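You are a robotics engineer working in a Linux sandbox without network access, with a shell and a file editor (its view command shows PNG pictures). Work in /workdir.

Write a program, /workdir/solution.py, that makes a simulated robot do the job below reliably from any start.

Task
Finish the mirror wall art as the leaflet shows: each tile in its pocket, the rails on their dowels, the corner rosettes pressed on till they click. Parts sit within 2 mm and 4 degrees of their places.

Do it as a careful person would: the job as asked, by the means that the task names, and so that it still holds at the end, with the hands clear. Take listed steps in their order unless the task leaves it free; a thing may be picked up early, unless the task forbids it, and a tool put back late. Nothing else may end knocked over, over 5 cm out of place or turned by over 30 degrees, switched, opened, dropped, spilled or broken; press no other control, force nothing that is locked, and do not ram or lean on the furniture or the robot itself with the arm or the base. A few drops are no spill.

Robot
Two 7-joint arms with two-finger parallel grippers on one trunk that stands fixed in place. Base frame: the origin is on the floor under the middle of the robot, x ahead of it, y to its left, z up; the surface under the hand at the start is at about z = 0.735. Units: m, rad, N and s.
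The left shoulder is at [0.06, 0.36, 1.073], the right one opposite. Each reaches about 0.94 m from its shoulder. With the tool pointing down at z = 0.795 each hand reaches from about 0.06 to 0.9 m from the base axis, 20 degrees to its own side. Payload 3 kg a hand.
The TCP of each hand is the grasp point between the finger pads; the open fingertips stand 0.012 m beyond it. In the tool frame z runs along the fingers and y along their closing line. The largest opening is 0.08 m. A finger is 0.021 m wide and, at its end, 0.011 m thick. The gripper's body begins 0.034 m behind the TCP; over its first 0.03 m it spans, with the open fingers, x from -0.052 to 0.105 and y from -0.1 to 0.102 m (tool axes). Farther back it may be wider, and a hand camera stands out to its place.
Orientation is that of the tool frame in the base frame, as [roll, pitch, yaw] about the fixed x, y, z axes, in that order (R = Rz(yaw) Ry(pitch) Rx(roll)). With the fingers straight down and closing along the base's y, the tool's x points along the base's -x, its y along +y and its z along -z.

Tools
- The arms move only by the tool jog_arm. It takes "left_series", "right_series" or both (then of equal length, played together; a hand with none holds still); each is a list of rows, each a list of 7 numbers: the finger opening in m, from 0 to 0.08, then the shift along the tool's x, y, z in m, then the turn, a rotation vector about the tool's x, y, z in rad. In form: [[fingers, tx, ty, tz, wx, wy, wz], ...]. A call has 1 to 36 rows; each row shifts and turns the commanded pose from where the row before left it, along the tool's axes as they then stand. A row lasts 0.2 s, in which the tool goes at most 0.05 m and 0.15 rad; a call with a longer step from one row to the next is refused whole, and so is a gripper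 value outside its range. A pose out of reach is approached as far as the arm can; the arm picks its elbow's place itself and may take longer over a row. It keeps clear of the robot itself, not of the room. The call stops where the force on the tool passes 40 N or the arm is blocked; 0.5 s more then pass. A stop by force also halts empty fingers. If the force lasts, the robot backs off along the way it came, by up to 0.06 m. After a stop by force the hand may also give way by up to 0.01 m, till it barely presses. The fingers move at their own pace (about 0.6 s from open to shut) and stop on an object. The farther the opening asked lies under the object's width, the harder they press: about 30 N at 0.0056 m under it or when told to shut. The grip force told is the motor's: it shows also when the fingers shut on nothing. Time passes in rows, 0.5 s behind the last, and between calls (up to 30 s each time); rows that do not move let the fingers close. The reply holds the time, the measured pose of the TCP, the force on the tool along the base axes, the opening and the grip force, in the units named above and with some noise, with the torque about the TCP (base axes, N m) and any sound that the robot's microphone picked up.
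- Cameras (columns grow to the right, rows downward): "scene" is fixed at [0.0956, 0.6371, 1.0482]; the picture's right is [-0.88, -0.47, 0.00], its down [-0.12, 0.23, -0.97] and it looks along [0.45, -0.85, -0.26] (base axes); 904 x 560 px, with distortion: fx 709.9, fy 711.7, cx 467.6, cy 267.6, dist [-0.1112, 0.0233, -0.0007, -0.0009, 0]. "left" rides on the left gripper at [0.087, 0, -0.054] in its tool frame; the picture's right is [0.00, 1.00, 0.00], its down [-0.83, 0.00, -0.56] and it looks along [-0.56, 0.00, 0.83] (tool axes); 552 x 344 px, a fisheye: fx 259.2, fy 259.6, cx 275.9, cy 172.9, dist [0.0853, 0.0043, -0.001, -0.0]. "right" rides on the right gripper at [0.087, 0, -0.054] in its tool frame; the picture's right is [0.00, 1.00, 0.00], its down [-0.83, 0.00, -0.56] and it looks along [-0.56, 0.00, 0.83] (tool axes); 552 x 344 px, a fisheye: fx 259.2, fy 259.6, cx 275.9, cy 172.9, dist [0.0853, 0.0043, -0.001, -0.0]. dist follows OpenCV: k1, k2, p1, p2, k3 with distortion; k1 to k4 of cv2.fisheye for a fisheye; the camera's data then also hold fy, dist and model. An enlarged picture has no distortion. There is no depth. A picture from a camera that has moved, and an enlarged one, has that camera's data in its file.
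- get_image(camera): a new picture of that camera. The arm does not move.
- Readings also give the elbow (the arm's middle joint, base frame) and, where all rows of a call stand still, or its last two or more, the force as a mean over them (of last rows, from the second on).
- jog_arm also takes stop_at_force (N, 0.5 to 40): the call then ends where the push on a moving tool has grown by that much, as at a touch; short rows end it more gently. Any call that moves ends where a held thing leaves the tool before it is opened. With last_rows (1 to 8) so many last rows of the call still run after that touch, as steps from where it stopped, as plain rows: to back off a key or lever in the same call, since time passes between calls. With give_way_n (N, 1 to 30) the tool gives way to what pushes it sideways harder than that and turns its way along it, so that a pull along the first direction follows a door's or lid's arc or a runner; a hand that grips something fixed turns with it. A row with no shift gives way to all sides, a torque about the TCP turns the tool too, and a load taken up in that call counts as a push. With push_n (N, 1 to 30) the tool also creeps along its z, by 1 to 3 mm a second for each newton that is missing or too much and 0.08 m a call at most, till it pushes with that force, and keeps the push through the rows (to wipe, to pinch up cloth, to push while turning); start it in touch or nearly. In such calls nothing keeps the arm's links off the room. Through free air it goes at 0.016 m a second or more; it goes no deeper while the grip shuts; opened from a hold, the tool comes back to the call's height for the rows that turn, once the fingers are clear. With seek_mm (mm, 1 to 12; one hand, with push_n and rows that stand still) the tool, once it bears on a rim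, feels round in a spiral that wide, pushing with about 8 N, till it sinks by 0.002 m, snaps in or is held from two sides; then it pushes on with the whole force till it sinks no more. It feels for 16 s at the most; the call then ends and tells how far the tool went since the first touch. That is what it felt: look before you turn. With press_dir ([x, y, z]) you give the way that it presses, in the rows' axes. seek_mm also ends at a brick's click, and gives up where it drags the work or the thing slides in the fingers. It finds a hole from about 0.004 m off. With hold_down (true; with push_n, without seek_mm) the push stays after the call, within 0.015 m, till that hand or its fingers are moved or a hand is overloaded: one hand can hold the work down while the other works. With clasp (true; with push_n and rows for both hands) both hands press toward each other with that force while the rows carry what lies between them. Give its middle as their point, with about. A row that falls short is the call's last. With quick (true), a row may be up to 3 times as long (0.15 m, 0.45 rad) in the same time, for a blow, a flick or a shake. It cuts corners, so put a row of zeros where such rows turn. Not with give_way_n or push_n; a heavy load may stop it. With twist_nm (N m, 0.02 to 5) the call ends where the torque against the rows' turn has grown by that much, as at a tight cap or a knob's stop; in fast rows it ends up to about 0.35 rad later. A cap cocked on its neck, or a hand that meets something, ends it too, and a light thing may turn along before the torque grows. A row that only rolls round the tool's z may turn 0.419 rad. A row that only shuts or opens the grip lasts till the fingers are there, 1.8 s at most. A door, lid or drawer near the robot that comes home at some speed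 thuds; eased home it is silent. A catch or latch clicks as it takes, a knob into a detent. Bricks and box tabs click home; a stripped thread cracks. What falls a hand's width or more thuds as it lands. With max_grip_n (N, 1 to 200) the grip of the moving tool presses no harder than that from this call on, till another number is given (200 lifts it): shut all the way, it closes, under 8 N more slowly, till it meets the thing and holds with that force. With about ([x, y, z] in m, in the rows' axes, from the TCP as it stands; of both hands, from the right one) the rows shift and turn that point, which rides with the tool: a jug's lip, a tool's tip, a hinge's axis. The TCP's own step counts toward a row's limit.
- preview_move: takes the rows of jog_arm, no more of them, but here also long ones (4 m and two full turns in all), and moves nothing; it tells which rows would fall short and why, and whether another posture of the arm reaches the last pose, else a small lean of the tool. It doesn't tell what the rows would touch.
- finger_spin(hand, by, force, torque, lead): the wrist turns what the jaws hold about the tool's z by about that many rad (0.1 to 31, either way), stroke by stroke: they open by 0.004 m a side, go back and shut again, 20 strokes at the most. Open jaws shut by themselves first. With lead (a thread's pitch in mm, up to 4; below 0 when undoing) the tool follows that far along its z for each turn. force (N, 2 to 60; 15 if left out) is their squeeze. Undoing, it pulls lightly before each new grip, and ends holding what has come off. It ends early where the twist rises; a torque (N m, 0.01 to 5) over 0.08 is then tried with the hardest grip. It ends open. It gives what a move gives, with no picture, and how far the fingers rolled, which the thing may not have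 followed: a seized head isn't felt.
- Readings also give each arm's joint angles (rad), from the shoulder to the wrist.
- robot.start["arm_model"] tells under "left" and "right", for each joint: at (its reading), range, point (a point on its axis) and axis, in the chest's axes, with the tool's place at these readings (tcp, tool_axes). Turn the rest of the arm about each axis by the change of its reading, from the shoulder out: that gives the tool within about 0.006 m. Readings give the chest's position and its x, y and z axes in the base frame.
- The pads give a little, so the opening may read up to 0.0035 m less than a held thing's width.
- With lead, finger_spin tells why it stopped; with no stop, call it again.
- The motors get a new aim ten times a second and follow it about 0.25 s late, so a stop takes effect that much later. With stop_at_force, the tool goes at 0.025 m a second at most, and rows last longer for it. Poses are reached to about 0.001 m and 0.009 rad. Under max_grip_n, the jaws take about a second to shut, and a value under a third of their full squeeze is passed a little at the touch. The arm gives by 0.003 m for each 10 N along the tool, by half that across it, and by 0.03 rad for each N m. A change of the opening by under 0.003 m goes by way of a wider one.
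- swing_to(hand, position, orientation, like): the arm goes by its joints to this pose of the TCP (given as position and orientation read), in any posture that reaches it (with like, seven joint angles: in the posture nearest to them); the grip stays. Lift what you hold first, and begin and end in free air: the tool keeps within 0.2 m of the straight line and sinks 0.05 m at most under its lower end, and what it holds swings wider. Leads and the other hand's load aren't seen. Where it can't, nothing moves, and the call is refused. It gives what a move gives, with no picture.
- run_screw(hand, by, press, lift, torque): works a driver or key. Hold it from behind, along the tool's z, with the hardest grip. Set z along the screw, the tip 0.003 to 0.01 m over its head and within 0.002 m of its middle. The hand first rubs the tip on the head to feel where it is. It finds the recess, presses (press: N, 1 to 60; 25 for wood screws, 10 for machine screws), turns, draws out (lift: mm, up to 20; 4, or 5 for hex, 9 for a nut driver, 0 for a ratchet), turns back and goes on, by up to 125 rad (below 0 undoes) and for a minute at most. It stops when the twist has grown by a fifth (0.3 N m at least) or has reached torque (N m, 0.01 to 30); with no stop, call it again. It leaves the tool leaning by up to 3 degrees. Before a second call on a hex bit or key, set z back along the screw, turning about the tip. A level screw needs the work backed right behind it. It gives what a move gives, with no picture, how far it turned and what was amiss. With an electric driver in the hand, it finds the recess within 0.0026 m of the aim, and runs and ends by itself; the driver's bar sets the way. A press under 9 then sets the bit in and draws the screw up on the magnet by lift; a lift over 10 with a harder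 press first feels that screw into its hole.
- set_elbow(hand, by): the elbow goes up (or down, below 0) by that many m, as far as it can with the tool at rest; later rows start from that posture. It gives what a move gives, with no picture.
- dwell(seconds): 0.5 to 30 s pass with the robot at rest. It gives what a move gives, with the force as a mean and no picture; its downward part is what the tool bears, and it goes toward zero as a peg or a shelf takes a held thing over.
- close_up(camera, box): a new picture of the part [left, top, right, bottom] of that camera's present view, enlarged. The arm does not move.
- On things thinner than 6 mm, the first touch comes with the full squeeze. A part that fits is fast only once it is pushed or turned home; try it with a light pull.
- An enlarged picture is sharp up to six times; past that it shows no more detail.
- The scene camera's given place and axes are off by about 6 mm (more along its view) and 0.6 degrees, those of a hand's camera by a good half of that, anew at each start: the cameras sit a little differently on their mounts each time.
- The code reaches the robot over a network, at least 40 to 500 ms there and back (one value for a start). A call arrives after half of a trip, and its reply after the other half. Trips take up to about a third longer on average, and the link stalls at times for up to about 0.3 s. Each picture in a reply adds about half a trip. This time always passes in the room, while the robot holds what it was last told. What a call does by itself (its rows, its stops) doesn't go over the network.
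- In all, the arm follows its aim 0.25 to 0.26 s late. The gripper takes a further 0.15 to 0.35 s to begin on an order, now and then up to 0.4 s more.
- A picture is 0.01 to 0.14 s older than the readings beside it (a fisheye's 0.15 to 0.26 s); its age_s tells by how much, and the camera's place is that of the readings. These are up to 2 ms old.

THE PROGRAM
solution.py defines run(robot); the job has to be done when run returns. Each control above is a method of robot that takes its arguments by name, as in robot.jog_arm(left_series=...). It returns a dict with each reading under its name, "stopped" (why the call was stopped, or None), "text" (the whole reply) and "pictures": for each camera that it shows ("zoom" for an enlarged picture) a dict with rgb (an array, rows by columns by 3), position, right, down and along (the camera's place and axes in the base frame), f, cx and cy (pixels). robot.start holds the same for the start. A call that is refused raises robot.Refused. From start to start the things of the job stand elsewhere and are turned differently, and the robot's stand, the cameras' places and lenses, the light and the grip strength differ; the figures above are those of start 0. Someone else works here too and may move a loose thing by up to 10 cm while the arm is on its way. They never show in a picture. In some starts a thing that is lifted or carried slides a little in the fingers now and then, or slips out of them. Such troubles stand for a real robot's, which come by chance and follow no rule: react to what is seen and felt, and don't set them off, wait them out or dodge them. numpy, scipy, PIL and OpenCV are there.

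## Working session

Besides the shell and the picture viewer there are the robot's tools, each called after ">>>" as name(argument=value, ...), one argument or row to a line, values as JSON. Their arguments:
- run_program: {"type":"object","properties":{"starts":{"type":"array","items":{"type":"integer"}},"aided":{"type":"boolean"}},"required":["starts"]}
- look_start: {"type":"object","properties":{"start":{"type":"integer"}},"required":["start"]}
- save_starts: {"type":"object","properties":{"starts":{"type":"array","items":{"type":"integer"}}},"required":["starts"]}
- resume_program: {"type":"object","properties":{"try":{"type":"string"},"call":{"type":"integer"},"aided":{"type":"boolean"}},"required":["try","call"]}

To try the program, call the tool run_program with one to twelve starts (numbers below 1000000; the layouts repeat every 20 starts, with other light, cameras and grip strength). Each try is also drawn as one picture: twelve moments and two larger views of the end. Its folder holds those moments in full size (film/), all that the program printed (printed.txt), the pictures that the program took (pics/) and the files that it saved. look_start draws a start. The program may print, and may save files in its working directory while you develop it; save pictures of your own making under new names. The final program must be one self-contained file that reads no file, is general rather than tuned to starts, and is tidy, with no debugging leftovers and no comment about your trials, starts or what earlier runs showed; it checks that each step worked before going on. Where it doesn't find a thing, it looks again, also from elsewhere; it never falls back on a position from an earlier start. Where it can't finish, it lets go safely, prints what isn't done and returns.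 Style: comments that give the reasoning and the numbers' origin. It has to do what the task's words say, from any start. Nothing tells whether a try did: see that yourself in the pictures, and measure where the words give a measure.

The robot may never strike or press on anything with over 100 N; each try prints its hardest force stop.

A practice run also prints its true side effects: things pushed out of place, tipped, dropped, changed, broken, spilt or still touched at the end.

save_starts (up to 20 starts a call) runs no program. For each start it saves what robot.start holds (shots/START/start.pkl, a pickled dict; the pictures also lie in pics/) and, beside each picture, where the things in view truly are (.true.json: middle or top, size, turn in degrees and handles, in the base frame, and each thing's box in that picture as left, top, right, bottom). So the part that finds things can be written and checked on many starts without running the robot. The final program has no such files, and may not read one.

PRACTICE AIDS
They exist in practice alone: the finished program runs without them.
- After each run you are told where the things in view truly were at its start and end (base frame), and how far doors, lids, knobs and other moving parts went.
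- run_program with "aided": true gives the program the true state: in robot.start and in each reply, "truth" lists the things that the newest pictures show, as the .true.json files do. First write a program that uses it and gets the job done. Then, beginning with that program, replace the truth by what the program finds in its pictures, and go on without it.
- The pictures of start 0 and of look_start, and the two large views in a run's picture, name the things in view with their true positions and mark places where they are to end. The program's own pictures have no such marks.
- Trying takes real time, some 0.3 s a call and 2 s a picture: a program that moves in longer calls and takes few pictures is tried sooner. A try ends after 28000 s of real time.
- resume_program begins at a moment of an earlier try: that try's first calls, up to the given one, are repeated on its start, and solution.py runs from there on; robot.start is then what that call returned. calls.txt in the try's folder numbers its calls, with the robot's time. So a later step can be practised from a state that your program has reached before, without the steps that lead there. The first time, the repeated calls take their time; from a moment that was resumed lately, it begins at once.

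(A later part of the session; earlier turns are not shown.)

```bash
cd /workdir; ls; ls src dev; wc -l src/*.py
```

```text
dev
pics
runs
shots
solution.py
src
src_ctx5
start0
dev:
_e.py
_lib.py
an13.py
an14.py
an14b.py
an14c.py
an14d.py
an14e.py
an15.py
an15b.py
an15c.py
an20.py
an21.py
an22.py
an23.py
an24.py
an25.py
an26.py
an27.py
an28.py
an29.py
an30.py
ba.py
ba2.py
base.py
bev.py
cal.pkl
cal.py
ed.py
fake.py
geo.py
geo2.py
geo3.py
geo4.py
insp.pkl
kin.py
kin2.py
kin2.txt
lg.sh
lib.py
m0.png
m12.png
m6.png
mk.sh
mkd.sh
mont.py
o.png
o2.png
obs.pkl
panel_ortho.png
plan.py
pockets.pkl
res.py
st.py
st2.py
sv.py
t.png
t2.png
tiles.pkl
trace.py
tt.py
views.pkl
x.pkl
x1.py
x2.py
x3.py
x4.py
xbase.py
xdrag.py
xprev.py
xrails.py
xsurvey.py
xswing.py

src:
a_geom.py
b_kit.py
c_vision.py
d_survey.py
e_arm.py
f_plan.py
g_job.py
  146 src/a_geom.py
  101 src/b_kit.py
  209 src/c_vision.py
  238 src/d_survey.py
  282 src/e_arm.py
  200 src/f_plan.py
  415 src/g_job.py
 1591 total
```

```bash
cd /workdir; cat src/a_geom.py src/b_kit.py
```

```text
import functools
import itertools

import cv2
import numpy as np
from scipy import ndimage
from scipy.optimize import least_squares
from scipy.spatial import ConvexHull
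from scipy.spatial.transform import Rotation

MM = 0.001
TABLE = 0.735                      # height of the table top, from the robot's description
UP = np.array([0.0, 0.0, 1.0])


# ---------------------------------------------------------------- geometry

def frame(position=(0, 0, 0), axes=np.eye(3)):
    """A pose as a 4 x 4 matrix."""
    pose = np.eye(4)
    pose[:3, :3], pose[:3, 3] = axes, position
    return pose


def turn(vector):
    return Rotation.from_rotvec(vector).as_matrix()


def turn_of(axes):
    return Rotation.from_matrix(axes[:3, :3]).as_rotvec()


def nudge(six):
    """The pose that shifts by the first three numbers and turns by the last three."""
    return frame(six[:3], turn(six[3:6]))


def inverse(pose):
    return frame(-pose[:3, :3].T @ pose[:3, 3], pose[:3, :3].T)


def carry(pose, points):
    return np.asarray(points) @ pose[:3, :3].T + pose[:3, 3]


def flat(x, y, yaw=0.0, z=TABLE):
    """The pose of a thing that stands upright."""
    return frame((x, y, z), turn(UP * yaw))


def yaw_of(pose):
    return np.arctan2(pose[1, 0], pose[0, 0])


def shifted(pose, by):
    return frame(pose[:3, 3] + by, pose[:3, :3])


def wrap(angle):
    return (angle + np.pi) % (2 * np.pi) - np.pi


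def heading(angle):
    return np.array([np.cos(angle), np.sin(angle), 0.0])


def apart(a, b):
    """Distance between two points, seen from above."""
    return float(np.hypot(a[0] - b[0], a[1] - b[1]))


def ring(outline, z):
    return np.c_[outline, np.full(len(outline), z)]


def rectangle(half_x, half_y):
    return np.array([[-half_x, -half_y], [half_x, -half_y], [half_x, half_y], [-half_x, half_y]])


def circle(radius, count=24):
    angles = np.arange(count) * 2 * np.pi / count
    return radius * np.c_[np.cos(angles), np.sin(angles)]


def inset(outline, by):
    """A counter-clockwise convex outline with each side moved inward."""
    ahead = np.roll(outline, -1, 0) - outline
    after = ahead[:, ::-1] * [-1, 1] / np.linalg.norm(ahead, axis=1)[:, None]
    before = np.roll(after, 1, 0)
    return outline + by * (before + after) / (1 + (before * after).sum(1))[:, None]


def sides(points):
    return list(zip(points, np.roll(points, -1, 0)))


def chop(lines, length):
    """Cuts lines into short pieces; the picture is asked about each piece on its own."""
    pieces = []
    for a, b in lines:
        points = np.linspace(a, b, max(1, round(np.linalg.norm(b - a) / length)) + 1)
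        pieces += zip(points[:-1], points[1:])
    return np.array(pieces)


class Solid:
    """A convex body, kept as its corners and its planes (outward normal, offset)."""

    def __init__(self, corners, planes=None):
        self.corners = np.asarray(corners, float)
        self.planes = np.unique(ConvexHull(self.corners).equations.round(7), axis=0) if planes is None else planes
        self.box = self.corners.min(0), self.corners.max(0)

    def at(self, pose):
        return Solid(carry(pose, self.corners), self.planes @ inverse(pose))

    def heights(self, points):
        return points @ self.planes[:, :3].T + self.planes[:, 3]

    def bends_at(self, point):
        """Whether a point of the surface lies on an edge."""
        return np.ptp(self.planes[np.abs(self.heights(point)) < 1e-6, :3], axis=0).max() > 0.01

    def gap(self, other):
        """A distance that the two bodies keep at the least; below 0 they may overlap."""
        return max(self.heights(other.corners).min(0).max(), other.heights(self.corners).min(0).max())

    def hides(self, eye, points, skin=0.15 * MM):
        """Which of the points the body covers. The skin keeps its own front edges in sight."""
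        start, end = self.heights(points) + skin, self.heights(eye)[..., None, :] + skin
        share = start / np.where(start == end, 1e-12, start - end)
        enters = np.where(start > 0, np.where(end < 0, share, np.inf), 0).max(-1)
        leaves = np.where(end > 0, np.where(start < 0, share, -np.inf), 1).min(-1)
        return enters < leaves


def block(xs, ys, zs):
    return Solid(np.array(list(itertools.product(xs, ys, zs))))


def column(points, bottom, top):
    """The upright solid that stands on the outline of these points."""
    outline = points[ConvexHull(points[:, :2]).vertices, :2]
    return Solid(np.vstack([ring(outline, bottom), ring(outline, top)]))


# ---------------------------------------------------------------- the kit
# All measures of the kit, in mm, are taken from calibrated close-ups of its parts. The panel's
# frame has its origin under the panel's middle, x along its length and z up, as the leaflet draws it.

BASE, FACE = (148.5, 108.5, 9), (125, 85, 21.4)    # half length, half width, height of the rim
LEDGE, POCKET_FLOOR = 9, 16                        # the heights at which rails and rosettes, and tiles, sit
PLAY = 0.6                                         # on each side of a tile
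ROW_TURN = np.radians(12)
# Leaflet step, colour, the row's offset and width, then the pocket's middle along the row,
# its length at half width, and the slant of its two ends in degrees.
TILES = [
    (2, "silver", 0, 30, -76.45, 40.6, 25, -25),
    (2, "gold", 0, 30, -26.06, 51.7, -25, 11),
    (2, "silver", 0, 30, 24.05, 39.6, 11, -31),
    (2, "black", 0, 30, 72.4, 48.65, -31, 18),
    (3, "gold", 42, 20, -73.05, 37.7, -27, 31),
    (3, "black", 42, 20, -34.05, 31.7, 31, -21.5),
    (3, "silver", 42, 20, 10.0, 47.65, -22, 35),
    (4, "black", -43, 24, -15.0, 45.8, -30, 18.5),
    (4, "silver", -43, 24, 28.6, 32.6, 18.5, 40),
    (4, "gold", -43, 24, 71.55, 44.8, 40, -22),
]
# Every part has a 1.5 mm bevel at its foot that leads it in; from above it is never seen.
TILE_RINGS = [(0, 1.5), (0, 12.4), (1.6, 14)]      # inset and height
RAIL_RINGS = [(9, 1.6), (9, 19.2), (5.4, 22)]      # half width and height
LONG_RAIL, SHORT_RAIL = 243, 163
STUD = (136, 96)                                   # the rails' dowels stand on the lines between the studs
ROSETTE_RINGS = [[(13, 1), (13, 23.3)],            # radius and height: stem, cap and gem
                 [(18, 23.3), (18, 31.5), (16.5, 33)],
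                 [(13.4, 34.6), (7.8, 38.2)]]
# How far above its seat a part first meets the pocket's rim, the dowels or the stud.
ENTRY = {"tile": 5.4 * MM, "rail": 9 * MM, "rosette": 13 * MM}


class Model:
    """A thing's shape: the edges that a picture can show, and the solids that it fills."""

    def __init__(self, edges, solids, faint=3.0):
        self.edges, self.solids = edges, solids
        self.faint = faint                         # the slope of colour, per pixel, that counts as half an edge


class Shape(Model):
    """One sort of part, with its origin under its middle and x along its length."""

    def __init__(self, kind, name, colour, layers, period):
        layers = [[points * MM for points in rings] for rings in layers]
        solids = [Solid(np.vstack(rings)) for rings in layers]
        lines = [line for rings in layers for points in rings for line in sides(points)]
        if period:
            lines += [line for lower, upper in zip(layers[0], layers[0][1:]) for line in zip(lower, upper)]
            lines = [line for line in lines if solids[0].bends_at(np.mean(line, 0))]
        super().__init__(chop(lines, (3.5 if kind == "tile" else 5) * MM), solids)
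        self.kind, self.name, self.colour = kind, name, colour
        self.period = period                       # the turn after which it looks the same, 0 if round
        self.corners = np.vstack([solid.corners for solid in solids])
        self.width, self.height = np.ptp(self.corners[:, 1]), self.corners[:, 2].max()
        self.radius = np.hypot(*self.corners[:, :2].T).max()
        self.hull = column(self.corners, 0, self.height)


class Seat:
    """A place on the panel, the shape that belongs there and the leaflet's step that puts it there."""

    def __init__(self, step, shape, pose):
        self.step, self.shape, self.pose = step, shape, pose


def build_kit():
    """The panel's model and its seats in the leaflet's order."""
    seats, lines = [], []
    for step, colour, offset, width, middle, length, left, right in TILES:
        half, slants = width / 2 + PLAY, np.tan(np.radians([left, right]))
        pocket = np.array([[-length / 2 - half * slants[0], -half], [length / 2 - half * slants[1], -half],
                           [length / 2 + half * slants[1], half], [-length / 2 + half * slants[0], half]])
        rings = [ring(inset(pocket, PLAY + by), z) for by, z in TILE_RINGS]
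        tile = Shape("tile", f"{colour} tile {np.ptp(rings[0][:, 0]):.0f} x {width}", colour, [rings], 2 * np.pi)
        pose = flat(0, 0, ROW_TURN, 0) @ flat(middle * MM, offset * MM, 0, POCKET_FLOOR * MM)
        seats.append(Seat(step, tile, pose))
        lines += sides(carry(pose, ring(pocket, FACE[2] - POCKET_FLOOR) * MM))
    for name, length, (x, y), yaw in (("long rail", LONG_RAIL, (0, STUD[1]), 0),
                                      ("short rail", SHORT_RAIL, (STUD[0], 0), np.pi / 2)):
        rail = Shape("rail", name, "gold", [[ring(rectangle(length / 2, half), z) for half, z in RAIL_RINGS]], np.pi)
        seats += [Seat(5, rail, flat(side * x * MM, side * y * MM, yaw, LEDGE * MM)) for side in (1, -1)]
    rosette = Shape("rosette", "rosette", "gold", [[ring(circle(r), z) for r, z in rings] for rings in ROSETTE_RINGS], 0)
    seats += [Seat(6, rosette, flat(x * MM, y * MM, 0, LEDGE * MM)) for x, y in rectangle(*STUD)]
    slabs = [[ring(rectangle(x, y), z) * MM for z in (0, top)] for x, y, top in (BASE, FACE)]
    lines += sides(slabs[1][1]) + sides(slabs[0][1]) + sides(slabs[0][0])
    return Model(chop(lines, 7 * MM), [Solid(np.vstack(rings)) for rings in slabs], faint=7.0), seats


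PANEL, SEATS = build_kit()
SHAPES = list(dict.fromkeys(seat.shape for seat in SEATS))


def panel_with(seats):
    """The model of the panel with the parts in these seats. Tiles have play, so their edges are left out."""
    edges = [carry(seat.pose, seat.shape.edges[::2]) for seat in seats if seat.shape.kind != "tile"]
    return Model(np.vstack([PANEL.edges] + edges),
                 PANEL.solids + [solid.at(seat.pose) for seat in seats for solid in seat.shape.solids], PANEL.faint)
```

```bash
cd /workdir; cat src/e_arm.py
```

```text
# ---------------------------------------------------------------- the arms

OPEN, TIP = 0.08, 12 * MM                          # widest opening; fingertips beyond the TCP
CRUISE = TABLE + 0.06                              # what is carried clears a rosette on the panel by 13 mm
DOWN = np.diag([-1.0, 1.0, -1.0])                  # fingers down, camera toward the robot
# The hand in the tool's frame, from the robot's description and the pictures of it.
HAND = [block((-0.025, 0.025), ys, (-0.105, -0.034)) for ys in ((-0.104, 0), (0, 0.104))] + [
    block((-0.052, 0), (-0.017, 0.017), (-0.08, -0.043)),                       # box opposite the camera
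    Solid([(x, y, z) for y in (-0.016, 0.016)                                   # camera and its bracket
           for x, z in ((0.106, -0.066), (0.091, -0.046), (0.084, -0.081), (0.02, -0.055), (0.02, -0.105))]),
    block((-0.044, 0.044), (-0.09, 0.044), (-0.16, -0.105)),                    # flange
    column(ring(circle(0.07, 8), 0), -0.28, -0.16),                             # wrist
]


class Trouble(Exception):
    """A step did not go as planned, so the table has to be looked at anew."""


def hand_solids(tool, opening):
    return [solid.at(tool) for solid in HAND + finger_solids(opening)]


def hand_pose(position, yaw, lean=(0, 0, 0)):
    """The tool pointing down, turned by yaw, then leaned by a level rotation vector."""
    return frame(position, turn(lean) @ turn(UP * yaw) @ DOWN)


def toward(bearing, angle):
    """The lean that points the fingers along a bearing."""
    return np.cross(heading(bearing), UP) * angle


def yaw_and_lean(pose):
    axis = np.cross(pose[:3, 2], UP)
    lean = axis / np.sinc(np.arccos(np.clip(-pose[2, 2], -1, 1)) / np.pi)
    return yaw_of(turn(-lean) @ pose[:3, :3] @ DOWN), lean


def camera_pose(target, distance, yaw, pitch):
    """The tool's pose at which its camera looks at a point from a distance; at pitch 0.6, straight down."""
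    pose = hand_pose((0, 0, 0), yaw, toward(yaw + np.pi, pitch))
    return shifted(pose, target - carry(pose @ MOUNT, (0, 0, distance)))


def clearance(solids, obstacles, enough):
    """The least gap between two sets of solids, counted up to enough."""
    least, (lows, highs) = enough, np.array([other.box for other in obstacles]).swapaxes(0, 1)
    for solid in solids:
        for near in np.flatnonzero(np.maximum(lows - solid.box[1], solid.box[0] - highs).max(1) < least):
            least = min(least, solid.gap(obstacles[near]))
    return least


class Linkage:
    """An arm's joints by the robot's description, to foresee where the elbow goes. It takes many postures at once."""

    def __init__(self, model, chest):
        self.points, self.axes, self.angles = np.add(model["point"], chest), np.array(model["axis"]), model["at"]
        self.lows, self.highs = np.transpose(model["range"])
        self.tool = frame(np.add(model["tcp"], chest), turn(turn_of(np.transpose(model["tool_axes"]))))

    def place(self, postures):
        """The tool's poses, and each joint's point and axis."""
        moves = np.tile(np.eye(4), (len(postures), 7, 1, 1))
        turns, shifts = moves[..., :3, :3], moves[..., :3, 3]
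        turns[:] = turn(((postures - self.angles)[..., None] * self.axes).reshape(-1, 3)).reshape(turns.shape)
        shifts[:] = self.points - np.einsum("njab,jb->nja", turns, self.points)
        for joint in range(1, 7):
            moves[:, joint] = moves[:, joint - 1] @ moves[:, joint]
        points, axes = np.einsum("njab,sjb->snja", turns, [self.points, self.axes])
        return moves[:, -1] @ self.tool, points + shifts, axes

    @staticmethod
    def errors(tools, goals):
        turns = Rotation.from_matrix(goals[..., :3, :3] @ tools[:, :3, :3].swapaxes(1, 2))
        return np.c_[goals[..., :3, 3] - tools[:, :3, 3], turns.as_rotvec()]

    def step(self, postures, goal):
        """The robot makes the least change of its joints; one that is at its limit leaves the work to the others."""
        tools, points, axes = self.place(postures)
        errors = self.errors(tools, goal)
        gains = np.concatenate([np.cross(axes, tools[:, None, :3, 3] - points), axes], -1)
        change, free = np.zeros(postures.shape), np.ones(postures.shape, bool)
        for _ in range(2):
            used, rest = gains * free[..., None], errors - np.einsum("njk,nj->nk", gains, change * ~free)
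            solved = used @ np.linalg.solve(used.swapaxes(1, 2) @ used + 1e-4 * np.eye(6), rest[..., None])
            wanted = postures + change * ~free + solved[..., 0]
            change, free = wanted.clip(self.lows, self.highs) - postures, (self.lows < wanted) & (wanted < self.highs)
        return postures + change

    def play(self, postures, poses, obstacles):
        """Leads the arm along poses from each of the postures; returns the least room that each has to spare.

        The links count as balls of 0.055 m radius: two at the elbow, and four along the forearm, which
        passes beside the wrist. They are to keep 0.01 m off things. A twisted upper arm and a joint near
        its limit count as little room, and a tool that falls short as none.
        """
        count, passed = len(postures), []
        for pose in poses:
            postures = self.step(self.step(postures, pose), pose)
            passed.append(postures)
        postures = np.concatenate(passed)
        tools, points, axes = self.place(postures)
        balls = np.array([points[:, 3] + side * axes[:, 3] for side in (-0.055, 0.055)] +
                         [points[:, 5] - back * axes[:, 4] + side * axes[:, 5]
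                          for back, side in ((0, 0), (0, 0.075), (0.1, 0.06), (0.24, 0))])
        gaps = np.min([solid.heights(balls).max(-1).min(0) for solid in obstacles], 0) - 0.065
        limits = np.minimum(postures - self.lows, self.highs - postures).min(1)
        misses = np.linalg.norm(self.errors(tools, np.repeat(poses, count, 0)) * np.repeat([1, 0.2], 3), axis=1)
        twists = np.maximum(0.015, 0.1 - 0.05 * np.abs(postures[:, 2]))
        return np.min([gaps, twists, 6 * MM + 0.15 * limits - 2 * misses], 0).reshape(-1, count).min(0)


class Arm:
    """One arm: its newest readings, its moves, its camera, and the thing that it holds."""

    def __init__(self, robot, side):
        self.robot, self.side = robot, side
        self.linkage = Linkage(robot.start["arm_model"][side], robot.start["chest position"])
        self.shoulder = self.linkage.points[0]
        self.mirror = 1 if side == "right" else -1           # the left arm's angles are those of a mirror image
        # The last joint turns the tool about its z, which points down; this is its range as a yaw.
        self.yaws = np.sort(-self.mirror * np.array([self.linkage.lows[6], self.linkage.highs[6]]))
        self.mount, self.grip = MOUNT, OPEN
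        self.load = self.held = None               # the thing in the hand, and its pose in the tool's frame
        self.clicked = False
        self.read(robot.start)
        self.lens = robot.start["pictures"][side]
        # A picture's own pose is steadier than a reading, but may sit a little off from it.
        self.offset = self.position - self.tool_of(self.lens)[:3, 3]

    def read(self, reply):
        self.pose = frame(reply[self.side + "_position"],
                          Rotation.from_euler("xyz", reply[self.side + "_orientation"]).as_matrix())
        self.opening = reply[self.side + "_grip_width"]
        self.joints = np.array(reply[self.side + "_joint angles"])
        self.clicked |= "snap" in str(reply.get("heard"))

    @property
    def position(self):
        return self.pose[:3, 3]

    def bearing(self, point):
        return np.arctan2(*(point - self.shoulder)[1::-1])

    def wrist_yaw(self, pose):
        """The tool's yaw as the last joint has it, counted through that joint's range."""
        x, y, _ = (self.shoulder - pose[:3, 3]) @ pose[:3, :3]
        return wrap(np.arctan2(y, x) - self.yaws.mean()) + self.yaws.mean()

    def stretch(self, pose):
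        """The distance from the shoulder to the point where the wrist's joints meet.

        By the arm's model that point is 0.207 m behind the TCP and 0.088 m to its side, toward the
        shoulder. The arm spans 0.213 m when folded and 0.719 m when stretched.
        """
        back = self.shoulder - carry(pose, (0, 0, -0.207))
        along = back @ pose[:3, 2]
        return np.hypot(along, np.sqrt(back @ back - along ** 2) - 0.088)

    def strain(self, pose):
        """0 for a pose that is easily reached, 1 and more for one that is out of reach.

        The arm swings its elbow as it likes. That uses up to 0.5 rad of the last joint's range, and lets
        the hand come 0.04 m nearer than the folded arm spans. Near poses are hardest on the way down to them.
        """
        spare = np.abs(self.yaws - self.wrist_yaw(pose)).min()
        folded = self.stretch(shifted(pose, UP * max(0.0, CRUISE + 0.025 - pose[2, 3])))
        return max(0.0, (0.22 - folded) / 0.05, 1 - (0.707 - self.stretch(pose)) / 0.03, 1 - (spare - 0.1) / 0.6)

    def between(self, start, goal, step, swing):
        """Poses on the straight way to a goal, turning the way that the last joint allows."""
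        (yaw, lean), (goal_yaw, goal_lean) = yaw_and_lean(start), yaw_and_lean(goal)
        by = wrap(goal_yaw - yaw)
        if abs(by) > 0.2:
            by += 2 * np.pi * np.round((self.wrist_yaw(goal) - self.wrist_yaw(start) - by) / (2 * np.pi))
        way = goal[:3, 3] - start[:3, 3]
        count = int(max(np.linalg.norm(way) / step, (abs(by) + np.linalg.norm(goal_lean - lean)) / swing)) + 1
        return [hand_pose(start[:3, 3] + way * share, yaw + by * share, lean + (goal_lean - lean) * share)
                for share in np.arange(1, count + 1) / count]

    def along(self, way, step=0.03, swing=0.2):
        """Poses along a way, from its first one on."""
        return way[:1] + [pose for a, b in zip(way, way[1:]) for pose in self.between(a, b, step, swing)]

    def rows(self, goals, step=0.045, swing=0.14):
        """The rows that lead from the present pose through the goals."""
        poses = self.along([self.pose, *goals], step, swing)
        steps = [inverse(a) @ b for a, b in zip(poses, poses[1:])]
        return [[float(value) for value in (self.grip, *by[:3, 3], *turn_of(by))] for by in steps]

    def stage(self, like):
        """A pose in free air before the shoulder, with the wrist turned about as in another pose."""
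        bearing = 0.25 * self.mirror
        yaw = np.clip(self.wrist_yaw(like), *(self.yaws + (0.9, -0.9)))
        return hand_pose(self.shoulder + 0.43 * heading(bearing) - 0.06 * UP, bearing + yaw)

    def postures(self, stage):
        """Ways to hold the tool at a stage, the one with the elbow on top first, then with it ever farther aside."""
        twists = np.outer(sorted(np.linspace(-0.2, 0.2, 21), key=abs), (-1, 0, 1, 0, 0, 0, 0))
        postures = np.array([0.25, -0.3, 0, 2.5, 0, 0.9, -self.mirror * self.wrist_yaw(stage)])
        for _ in range(10):
            postures = self.linkage.step(postures + twists, stage)
        return self.linkage.step(self.linkage.step(postures, stage), stage)

    def can_follow(self, goals):
        """Asks the robot, which also knows where the arm would meet itself, and moves nothing for it."""
        try:
            reply = self.robot.preview_move(**{self.side + "_series": self.rows(goals, 0.3, 1.0)})
        except self.robot.Refused:
            return False
        return not reply.get(self.side + " hand would fall short")

    def heed(self, reply, may_stop=False):
        """Takes in a move's reply; returns whether it was stopped. A stop that was not asked for is trouble."""
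        self.read(reply)
        if self.load and self.opening < self.load.shape.width - 6 * MM:         # the pads give 3.5 mm at most
            name, self.load = self.load.shape.name, None
            raise Trouble(f"the {name} has slipped out of the hand")
        if reply["stopped"] and not may_stop:
            raise Trouble(f"the {self.side} arm {reply['stopped']}")
        return bool(reply["stopped"])

    def jog(self, rows, **options):
        """Plays rows, 36 to a call; returns whether a touch has stopped them."""
        return any(self.heed(self.robot.jog_arm(**{self.side + "_series": rows[first:first + 36]}, **options),
                             "stop_at_force" in options) for first in range(0, len(rows), 36))

    def move(self, *goals, step=0.045, rest=2):
        """Goes through the goals. The arm runs 0.25 s late: a row of rest keeps it from cutting a corner."""
        self.jog(self.rows([goal for goal in goals for _ in range(2)] + [goals[-1]] * (rest - 1), step))

    def lower(self, depth, force, step=1 * MM):
        """Goes straight down, slowly; returns whether a touch ended it."""
        return self.jog(self.rows([shifted(self.pose, -UP * depth)], step), stop_at_force=force)

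    def settle(self, goal):
        """The arm takes its aim in steps of 1 mm and 0.009 rad, so half a diagonal of that is the best to ask for."""
        for _ in range(4):
            error = inverse(self.pose) @ goal
            if np.linalg.norm(error[:2, 3]) < 0.7 * MM and abs(error[2, 3]) < 0.8 * MM and abs(turn_of(error)[2]) < 0.006:
                return
            self.move(goal, rest=1)
        if np.linalg.norm(goal[:3, 3] - self.position) > 4 * MM:
            raise Trouble(f"the {self.side} arm falls short")

    def raise_elbow(self):
        self.heed(self.robot.set_elbow(hand=self.side, by=0.2))

    def swing(self, stage, posture):
        angles = Rotation.from_matrix(stage[:3, :3]).as_euler("xyz")
        try:
            self.heed(self.robot.swing_to(hand=self.side, position=stage[:3, 3].tolist(), orientation=angles.tolist(),
                                          like=posture.tolist()))
        except self.robot.Refused as refusal:
            raise Trouble(f"the {self.side} arm can't change its posture ({refusal})") from None

    def fingers(self, opening):
        self.grip = float(np.clip(opening, 0, OPEN))
        self.jog(self.rows([self.pose] * 3))

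    @staticmethod
    def tool_of(picture):
        axes = turn(turn_of(np.column_stack([picture[key] for key in ("right", "down", "along")])))
        return frame(picture["position"], axes) @ inverse(MOUNT)

    def look(self, points=None):
        """An enlarged picture that holds these points, or the widest that is of use."""
        lens, box = self.lens, (126, 0, 426, 290)
        if points is not None:
            seen = carry(inverse(self.pose @ self.mount), points)
            out = np.hypot(seen[:, 0], seen[:, 1]) + 1e-9
            angle = np.arctan2(out, seen[:, 2])
            radius = angle * np.polyval([*lens["dist"][3::-1], 1], angle ** 2)
            pixels = (lens["cx"], lens["cy"]) + lens["f"] * seen[:, :2] * (radius / out)[:, None]
            size = np.array(lens["rgb"].shape[1::-1]) - 1
            box = (*(pixels.min(0) - 2).clip(0, size - 20), *(pixels.max(0) + 2).clip(20, size))
        picture = self.robot.close_up(camera=self.side, box=[int(edge) for edge in box])["pictures"]["zoom"]
        return View(picture, shifted(self.tool_of(picture), self.offset), self.mount, self.opening)
```

```bash
cd /workdir; cat src/f_plan.py
```

```text
# ---------------------------------------------------------------- planning

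HOVER = 0.03                                       # the last look before a grasp is from this far above it
# Fingertips above a part's foot: as low as the panel's face and the rails allow when the part is seated.
TIPS = {"tile": 6.2 * MM, "rail": 13 * MM, "rosette": 24 * MM}
SLIDING = 0.55                                     # friction of the parts on the table, felt while dragging one


@functools.lru_cache
def grips(shape, ferrying):
    """The tool's poses in a part's frame, each with a cost. The fingers close across the parallel sides.

    For reach the hand may lean, best with the camera's side raised. A part that is only moved on the
    table may be taken lower down.
    """
    yaws = np.arange(0, 2 * np.pi, np.pi if shape.period else np.pi / 8)
    alongs = {"tile": (0, 5, -5), "rail": (0, 12, -12, 24, -24), "rosette": (0,)}[shape.kind]
    leans = (0, 0.25, 0.5, -0.25, -0.5) if ferrying else (0, 0.25) if shape.kind == "tile" else (0, 0.25, 0.5)
    tips, found = 3 * MM if ferrying and shape.kind != "rosette" else TIPS[shape.kind], []
    for yaw, along, lean in itertools.product(yaws, alongs, leans):
        tool = hand_pose((along * MM, 0, 0), yaw, toward(yaw + np.pi, lean))
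        lowest = carry(tool, finger_solids(0)[0].corners)[:, 2].min()
        cost = 3 * abs(along) * MM / shape.radius + (3 if shape.kind == "tile" else 1) * abs(lean)
        found.append((cost, shifted(tool, UP * (tips - lowest))))
    return found


class Bench:
    """What is known of the table, and the ways to move in it. Nothing in here moves the robot."""

    def __init__(self, shoulders):
        self.pillars = [column(shoulder + ring(circle(0.08, 8), 0), 0, shoulder[2] + 0.07) for shoulder in shoulders]
        self.room = self.panel = None
        self.things, self.filled = [], []

    def fixtures(self):
        return [self.room.wall] + self.room.leaflets + self.pillars

    def loose(self, but=None):
        return [thing.solid for thing in self.things if thing is not but]

    def built(self):
        """The panel and the parts on it."""
        return ([solid.at(self.panel) for solid in PANEL.solids] +
                [seat.shape.hull.at(self.panel @ seat.pose) for seat in self.filled])

    def obstacles(self, but=None):
        return self.fixtures() + self.loose(but) + self.built() + [self.room.slab]

    def margin(self, solids, obstacles):
        """The room to spare, up to 4 mm. The arm is good to 1.5 mm; wall and leaflets are known to 3 mm."""
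        return min(clearance(solids, self.fixtures(), 8.5 * MM) - 3 * MM, clearance(solids, obstacles, 5.5 * MM)) - 1.5 * MM

    def route(self, arm, start, goal, thing=None, held=None):
        """Up, across and down, or None if there is no room. The hand turns on the way, or else at a place
        where it can: at either end, in the open, or drawn back from between the leaflets."""
        body, obstacles = HAND + finger_solids(OPEN) + ([thing.shape.hull.at(held)] if thing else []), self.obstacles(thing)

        def room(poses):
            return min(clearance([solid.at(pose) for solid in body], obstacles, 0.012) for pose in poses)

        ends = first, last = [shifted(pose, UP * max(0.0, CRUISE - min(solid.at(pose).box[0][2] for solid in body)))
                              for pose in (start, goal)]
        height, strain = max(first[2, 3], last[2, 3]), max(0.1, *map(arm.strain, ends))
        places = [last[:3, 3], first[:3, 3], (first + last)[:3, 3] / 2, (0.42, -0.2, height + 0.03)]
        places += [end[:3, 3] - 0.2 * heading(bearing) for end in ends if end[0, 3] > 0.5 for bearing in (0, 0.35, -0.35)]
        best, chosen, most = -np.inf, None, room(ends)
        for stops in [[]] + [[frame((*place[:2], max(height, place[2])), end[:3, :3]) for end in ends] for place in places]:
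            poses = arm.along([first, *stops, last])
            spare = room(poses)
            score = spare - 0.016 * np.clip(max(map(arm.strain, poses)) - strain, 0, 0.5)
            if spare > min(4 * MM, most - 1 * MM) and score > best + 1 * MM:
                best, chosen = score, [first, *stops, last, goal]
            if best >= most:
                break
        return chosen

    def leeway(self, arm, way, postures=None):
        """The room that the arm's links have to spare on a way: from its present posture, or from each of others."""
        if postures is None:
            return self.leeway(arm, [arm.pose, *way], arm.joints[None])[0]
        return arm.linkage.play(postures, arm.along(way), self.obstacles(arm.load))

    def vantages(self, arm, target, radius, yaw=None):
        """Poses from which the camera has a thing of this size in sight, the nearest and steepest first."""
        yaw, obstacles = arm.bearing(target) if yaw is None else yaw, self.obstacles()
        for farther, (by, pitch) in itertools.product((0, 0.06, 0.14), (
                (0, 0.3), (0.6, 0.1), (-0.6, 0.1), (0, 0.0), (1.3, 0.1), (-1.3, 0.1), (0, 0.65), (0, -0.25),
                (2.2, 0.0), (0, 1.0), (1.0, 1.0))):
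            pose = camera_pose(target, 0.15 + radius + farther, yaw + by, pitch)
            if arm.strain(pose) < 0.1 and clearance(hand_solids(pose, OPEN), obstacles, 0.015) >= 0.015:
                yield pose

    def picks(self, arm, thing, pose, ferrying=False):
        """The ways to take a thing that stands at a pose, as (cost, grip, opening), the best first."""
        found, obstacles = [], self.obstacles(thing)
        for cost, grip in grips(thing.shape, ferrying):
            strain = arm.strain(pose @ grip)
            for spare in (12 * MM, 6 * MM) if strain < 1 else ():
                opening = thing.shape.width + spare
                margin = self.margin(hand_solids(pose @ grip, opening), obstacles)
                if margin > 0:
                    found.append((cost + strain - (margin + spare / 3) / (4 * MM), grip, opening))
                    break
        return sorted(found, key=lambda item: item[0])

    def onto_seats(self, arm, thing, pose):
        """The ways from a pose straight to an empty seat, as (cost, grip, opening, goal, seat), the best first."""
        shape, ways, obstacles = thing.shape, [], self.loose(thing) + [self.room.slab]
        seats = [seat for seat in SEATS if seat.shape is shape and seat not in self.filled]
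        for (cost, grip, opening), seat, yaw in itertools.product(
                self.picks(arm, thing, pose), seats, np.arange(0, 6.28, shape.period or np.pi / 4)):
            goal = self.panel @ seat.pose @ flat(0, 0, yaw, 0)
            strain, turning = arm.strain(goal @ grip), abs(arm.wrist_yaw(goal @ grip) - arm.wrist_yaw(pose @ grip))
            if strain < 1:
                ways.append((cost + strain + 0.1 * turning, grip, opening, goal, seat))
        found = []
        for cost, grip, opening, goal, seat in sorted(ways, key=lambda item: item[0]):
            margin = self.margin(hand_solids(goal @ grip, shape.width + 5 * MM), obstacles)
            if margin > 0:
                found.append((cost - margin / (4 * MM), grip, opening, goal, seat))
            if len(found) >= 12:
                break
        return sorted(found, key=lambda item: item[0])

    def on_table(self, thing, pose):
        """Whether the thing would stand well within the table's edges and off everything else."""
        hull = thing.shape.hull.at(pose)
        return (self.room.has(self.room.inland, carry(pose, 0.7 * thing.shape.corners)).all() and
                clearance([hull], self.fixtures() + self.loose(thing) + self.built(), 0.012) >= 0.012)

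    def onto_table(self, arm, setter, thing):
        """The ways to stand a thing where the setter can take it to its seat; they have no seat themselves."""
        picks, obstacles = self.picks(arm, thing, thing.pose, True)[:4], self.obstacles(thing)
        spots = [thing.pose[:2, 3], *itertools.product(np.arange(0.26, 0.68, 0.03), np.arange(-0.5, 0.25, 0.03))]
        yaws = yaw_of(thing.pose) + np.array([0, 1, -1, 2, -2, 3, -3, 4]) * np.pi / 4
        for spot, yaw in itertools.product(sorted(spots, key=lambda spot: apart(spot, thing.spot)), yaws) if picks else ():
            goal = flat(*spot, yaw)
            if not self.on_table(thing, goal):
                continue
            ways = [(cost, grip, opening, goal, None) for cost, grip, opening in picks if arm.strain(goal @ grip) < 0.3
                    and self.margin(hand_solids(goal @ grip, opening), obstacles) > 0]
            if ways and any(max(setter.strain(goal @ way[1]), setter.strain(way[3] @ way[1])) < 0.3
                            for way in self.onto_seats(setter, thing, goal)):
                yield ways[0]

    def touches(self, arm, thing, way):
        """The ways to set the fingertips' lowest edge to a thing for a pull, as (tool, opening).

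        Shut fingers press on the top, behind its middle, since the table's friction tips it forward.
        A rail is too narrow for that: it is pulled slantwise, or else open fingers hook behind it.
        """
        shape, obstacles, opening = thing.shape, self.obstacles(thing), 0.0
        top = carry(thing.pose, UP * shape.height)
        if shape.kind == "rail":
            share = np.sin(way - yaw_of(thing.pose))
            back = yaw_of(thing.pose) - np.sign(share) * np.pi / 2
            behind = SLIDING * shape.height * abs(share) - 4.5 * MM        # the force's line stays well within the foot
            spots = [top + heading(back) * behind + thing.pose[:3, 0] * along for along in (0, 0.055, -0.055)]
            if abs(share) > 0.9:
                spots, opening = [top + heading(back) * by - UP * 7 * MM for by in (12 * MM, 9.5 * MM)], 0.03
            postures = itertools.product((0.3, 0.5, 0.7, 0.85, 0.95), (back, back + np.pi), [back])
        else:
            spots = [top - heading(way) * (4 * MM if shape.kind == "tile" else 7 * MM)]
            postures = [(lean, yaw, yaw + quarter * np.pi / 2) for lean in (0.2, 0.45, 0.7)
                        for yaw in arm.bearing(top) + np.arange(12) * np.pi / 6 for quarter in range(4)]
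        for spot, (lean, yaw, bearing) in itertools.product(spots, postures):
            tool = hand_pose((0, 0, 0), yaw, toward(bearing, lean))
            tips = carry(tool, ring(rectangle(10.5 * MM, 11 * MM), TIP))
            tool = shifted(tool, spot - tips[tips[:, 2].argsort()[:2]].mean(0))
            if arm.strain(tool) < 0.9 and self.margin(hand_solids(tool, opening), obstacles) > -2 * MM:
                yield tool, opening

    def drags(self, arm, setter, thing):
        """Ways to pull a thing toward the open, as (tool, opening, shift); first those after which it can be set."""
        shape, pose, obstacles = thing.shape, thing.pose, self.obstacles(thing)
        inward = (0.45, -0.15, TABLE) - pose[:3, 3]
        ways = np.arange(16) * np.pi / 8
        if shape.kind == "rail":
            inward = pose[:3, 1] * (pose[:3, 1] @ inward)
            ways = yaw_of(pose) + np.radians(np.outer((1, -1), (90, 30, 150, 15, 165)).ravel())
        pulls = sorted(itertools.product(ways, (0.1, 0.075, 0.05, 0.03)), key=lambda pull: -pull[1] * heading(pull[0]) @ inward)
        touches = functools.lru_cache(lambda way: list(self.touches(arm, thing, way)))
        for settable, (way, length) in itertools.product((True, False), pulls):
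            shifts = np.outer(np.arange(length, 0.005, -0.01), heading(way))
            end = shifted(pose, shifts[0])
            if any(clearance([shape.hull.at(shifted(pose, shift))], obstacles[:-1], 0.01) < 4 * MM for shift in shifts):
                continue
            if settable != bool(self.on_table(thing, end) and self.onto_seats(setter, thing, end)):
                continue
            if not settable and (shifts[0] @ inward <= 0 or not self.room.has(self.room.inland, end[:3, 3])):
                continue
            for tool, opening in touches(way):
                if all(arm.strain(shifted(tool, shift)) < 0.9 and
                       self.margin(hand_solids(shifted(tool, shift), opening), obstacles) > -2 * MM
                       for shift in shifts[::2]):
                    yield tool, opening, shifts[0]
                    break
```

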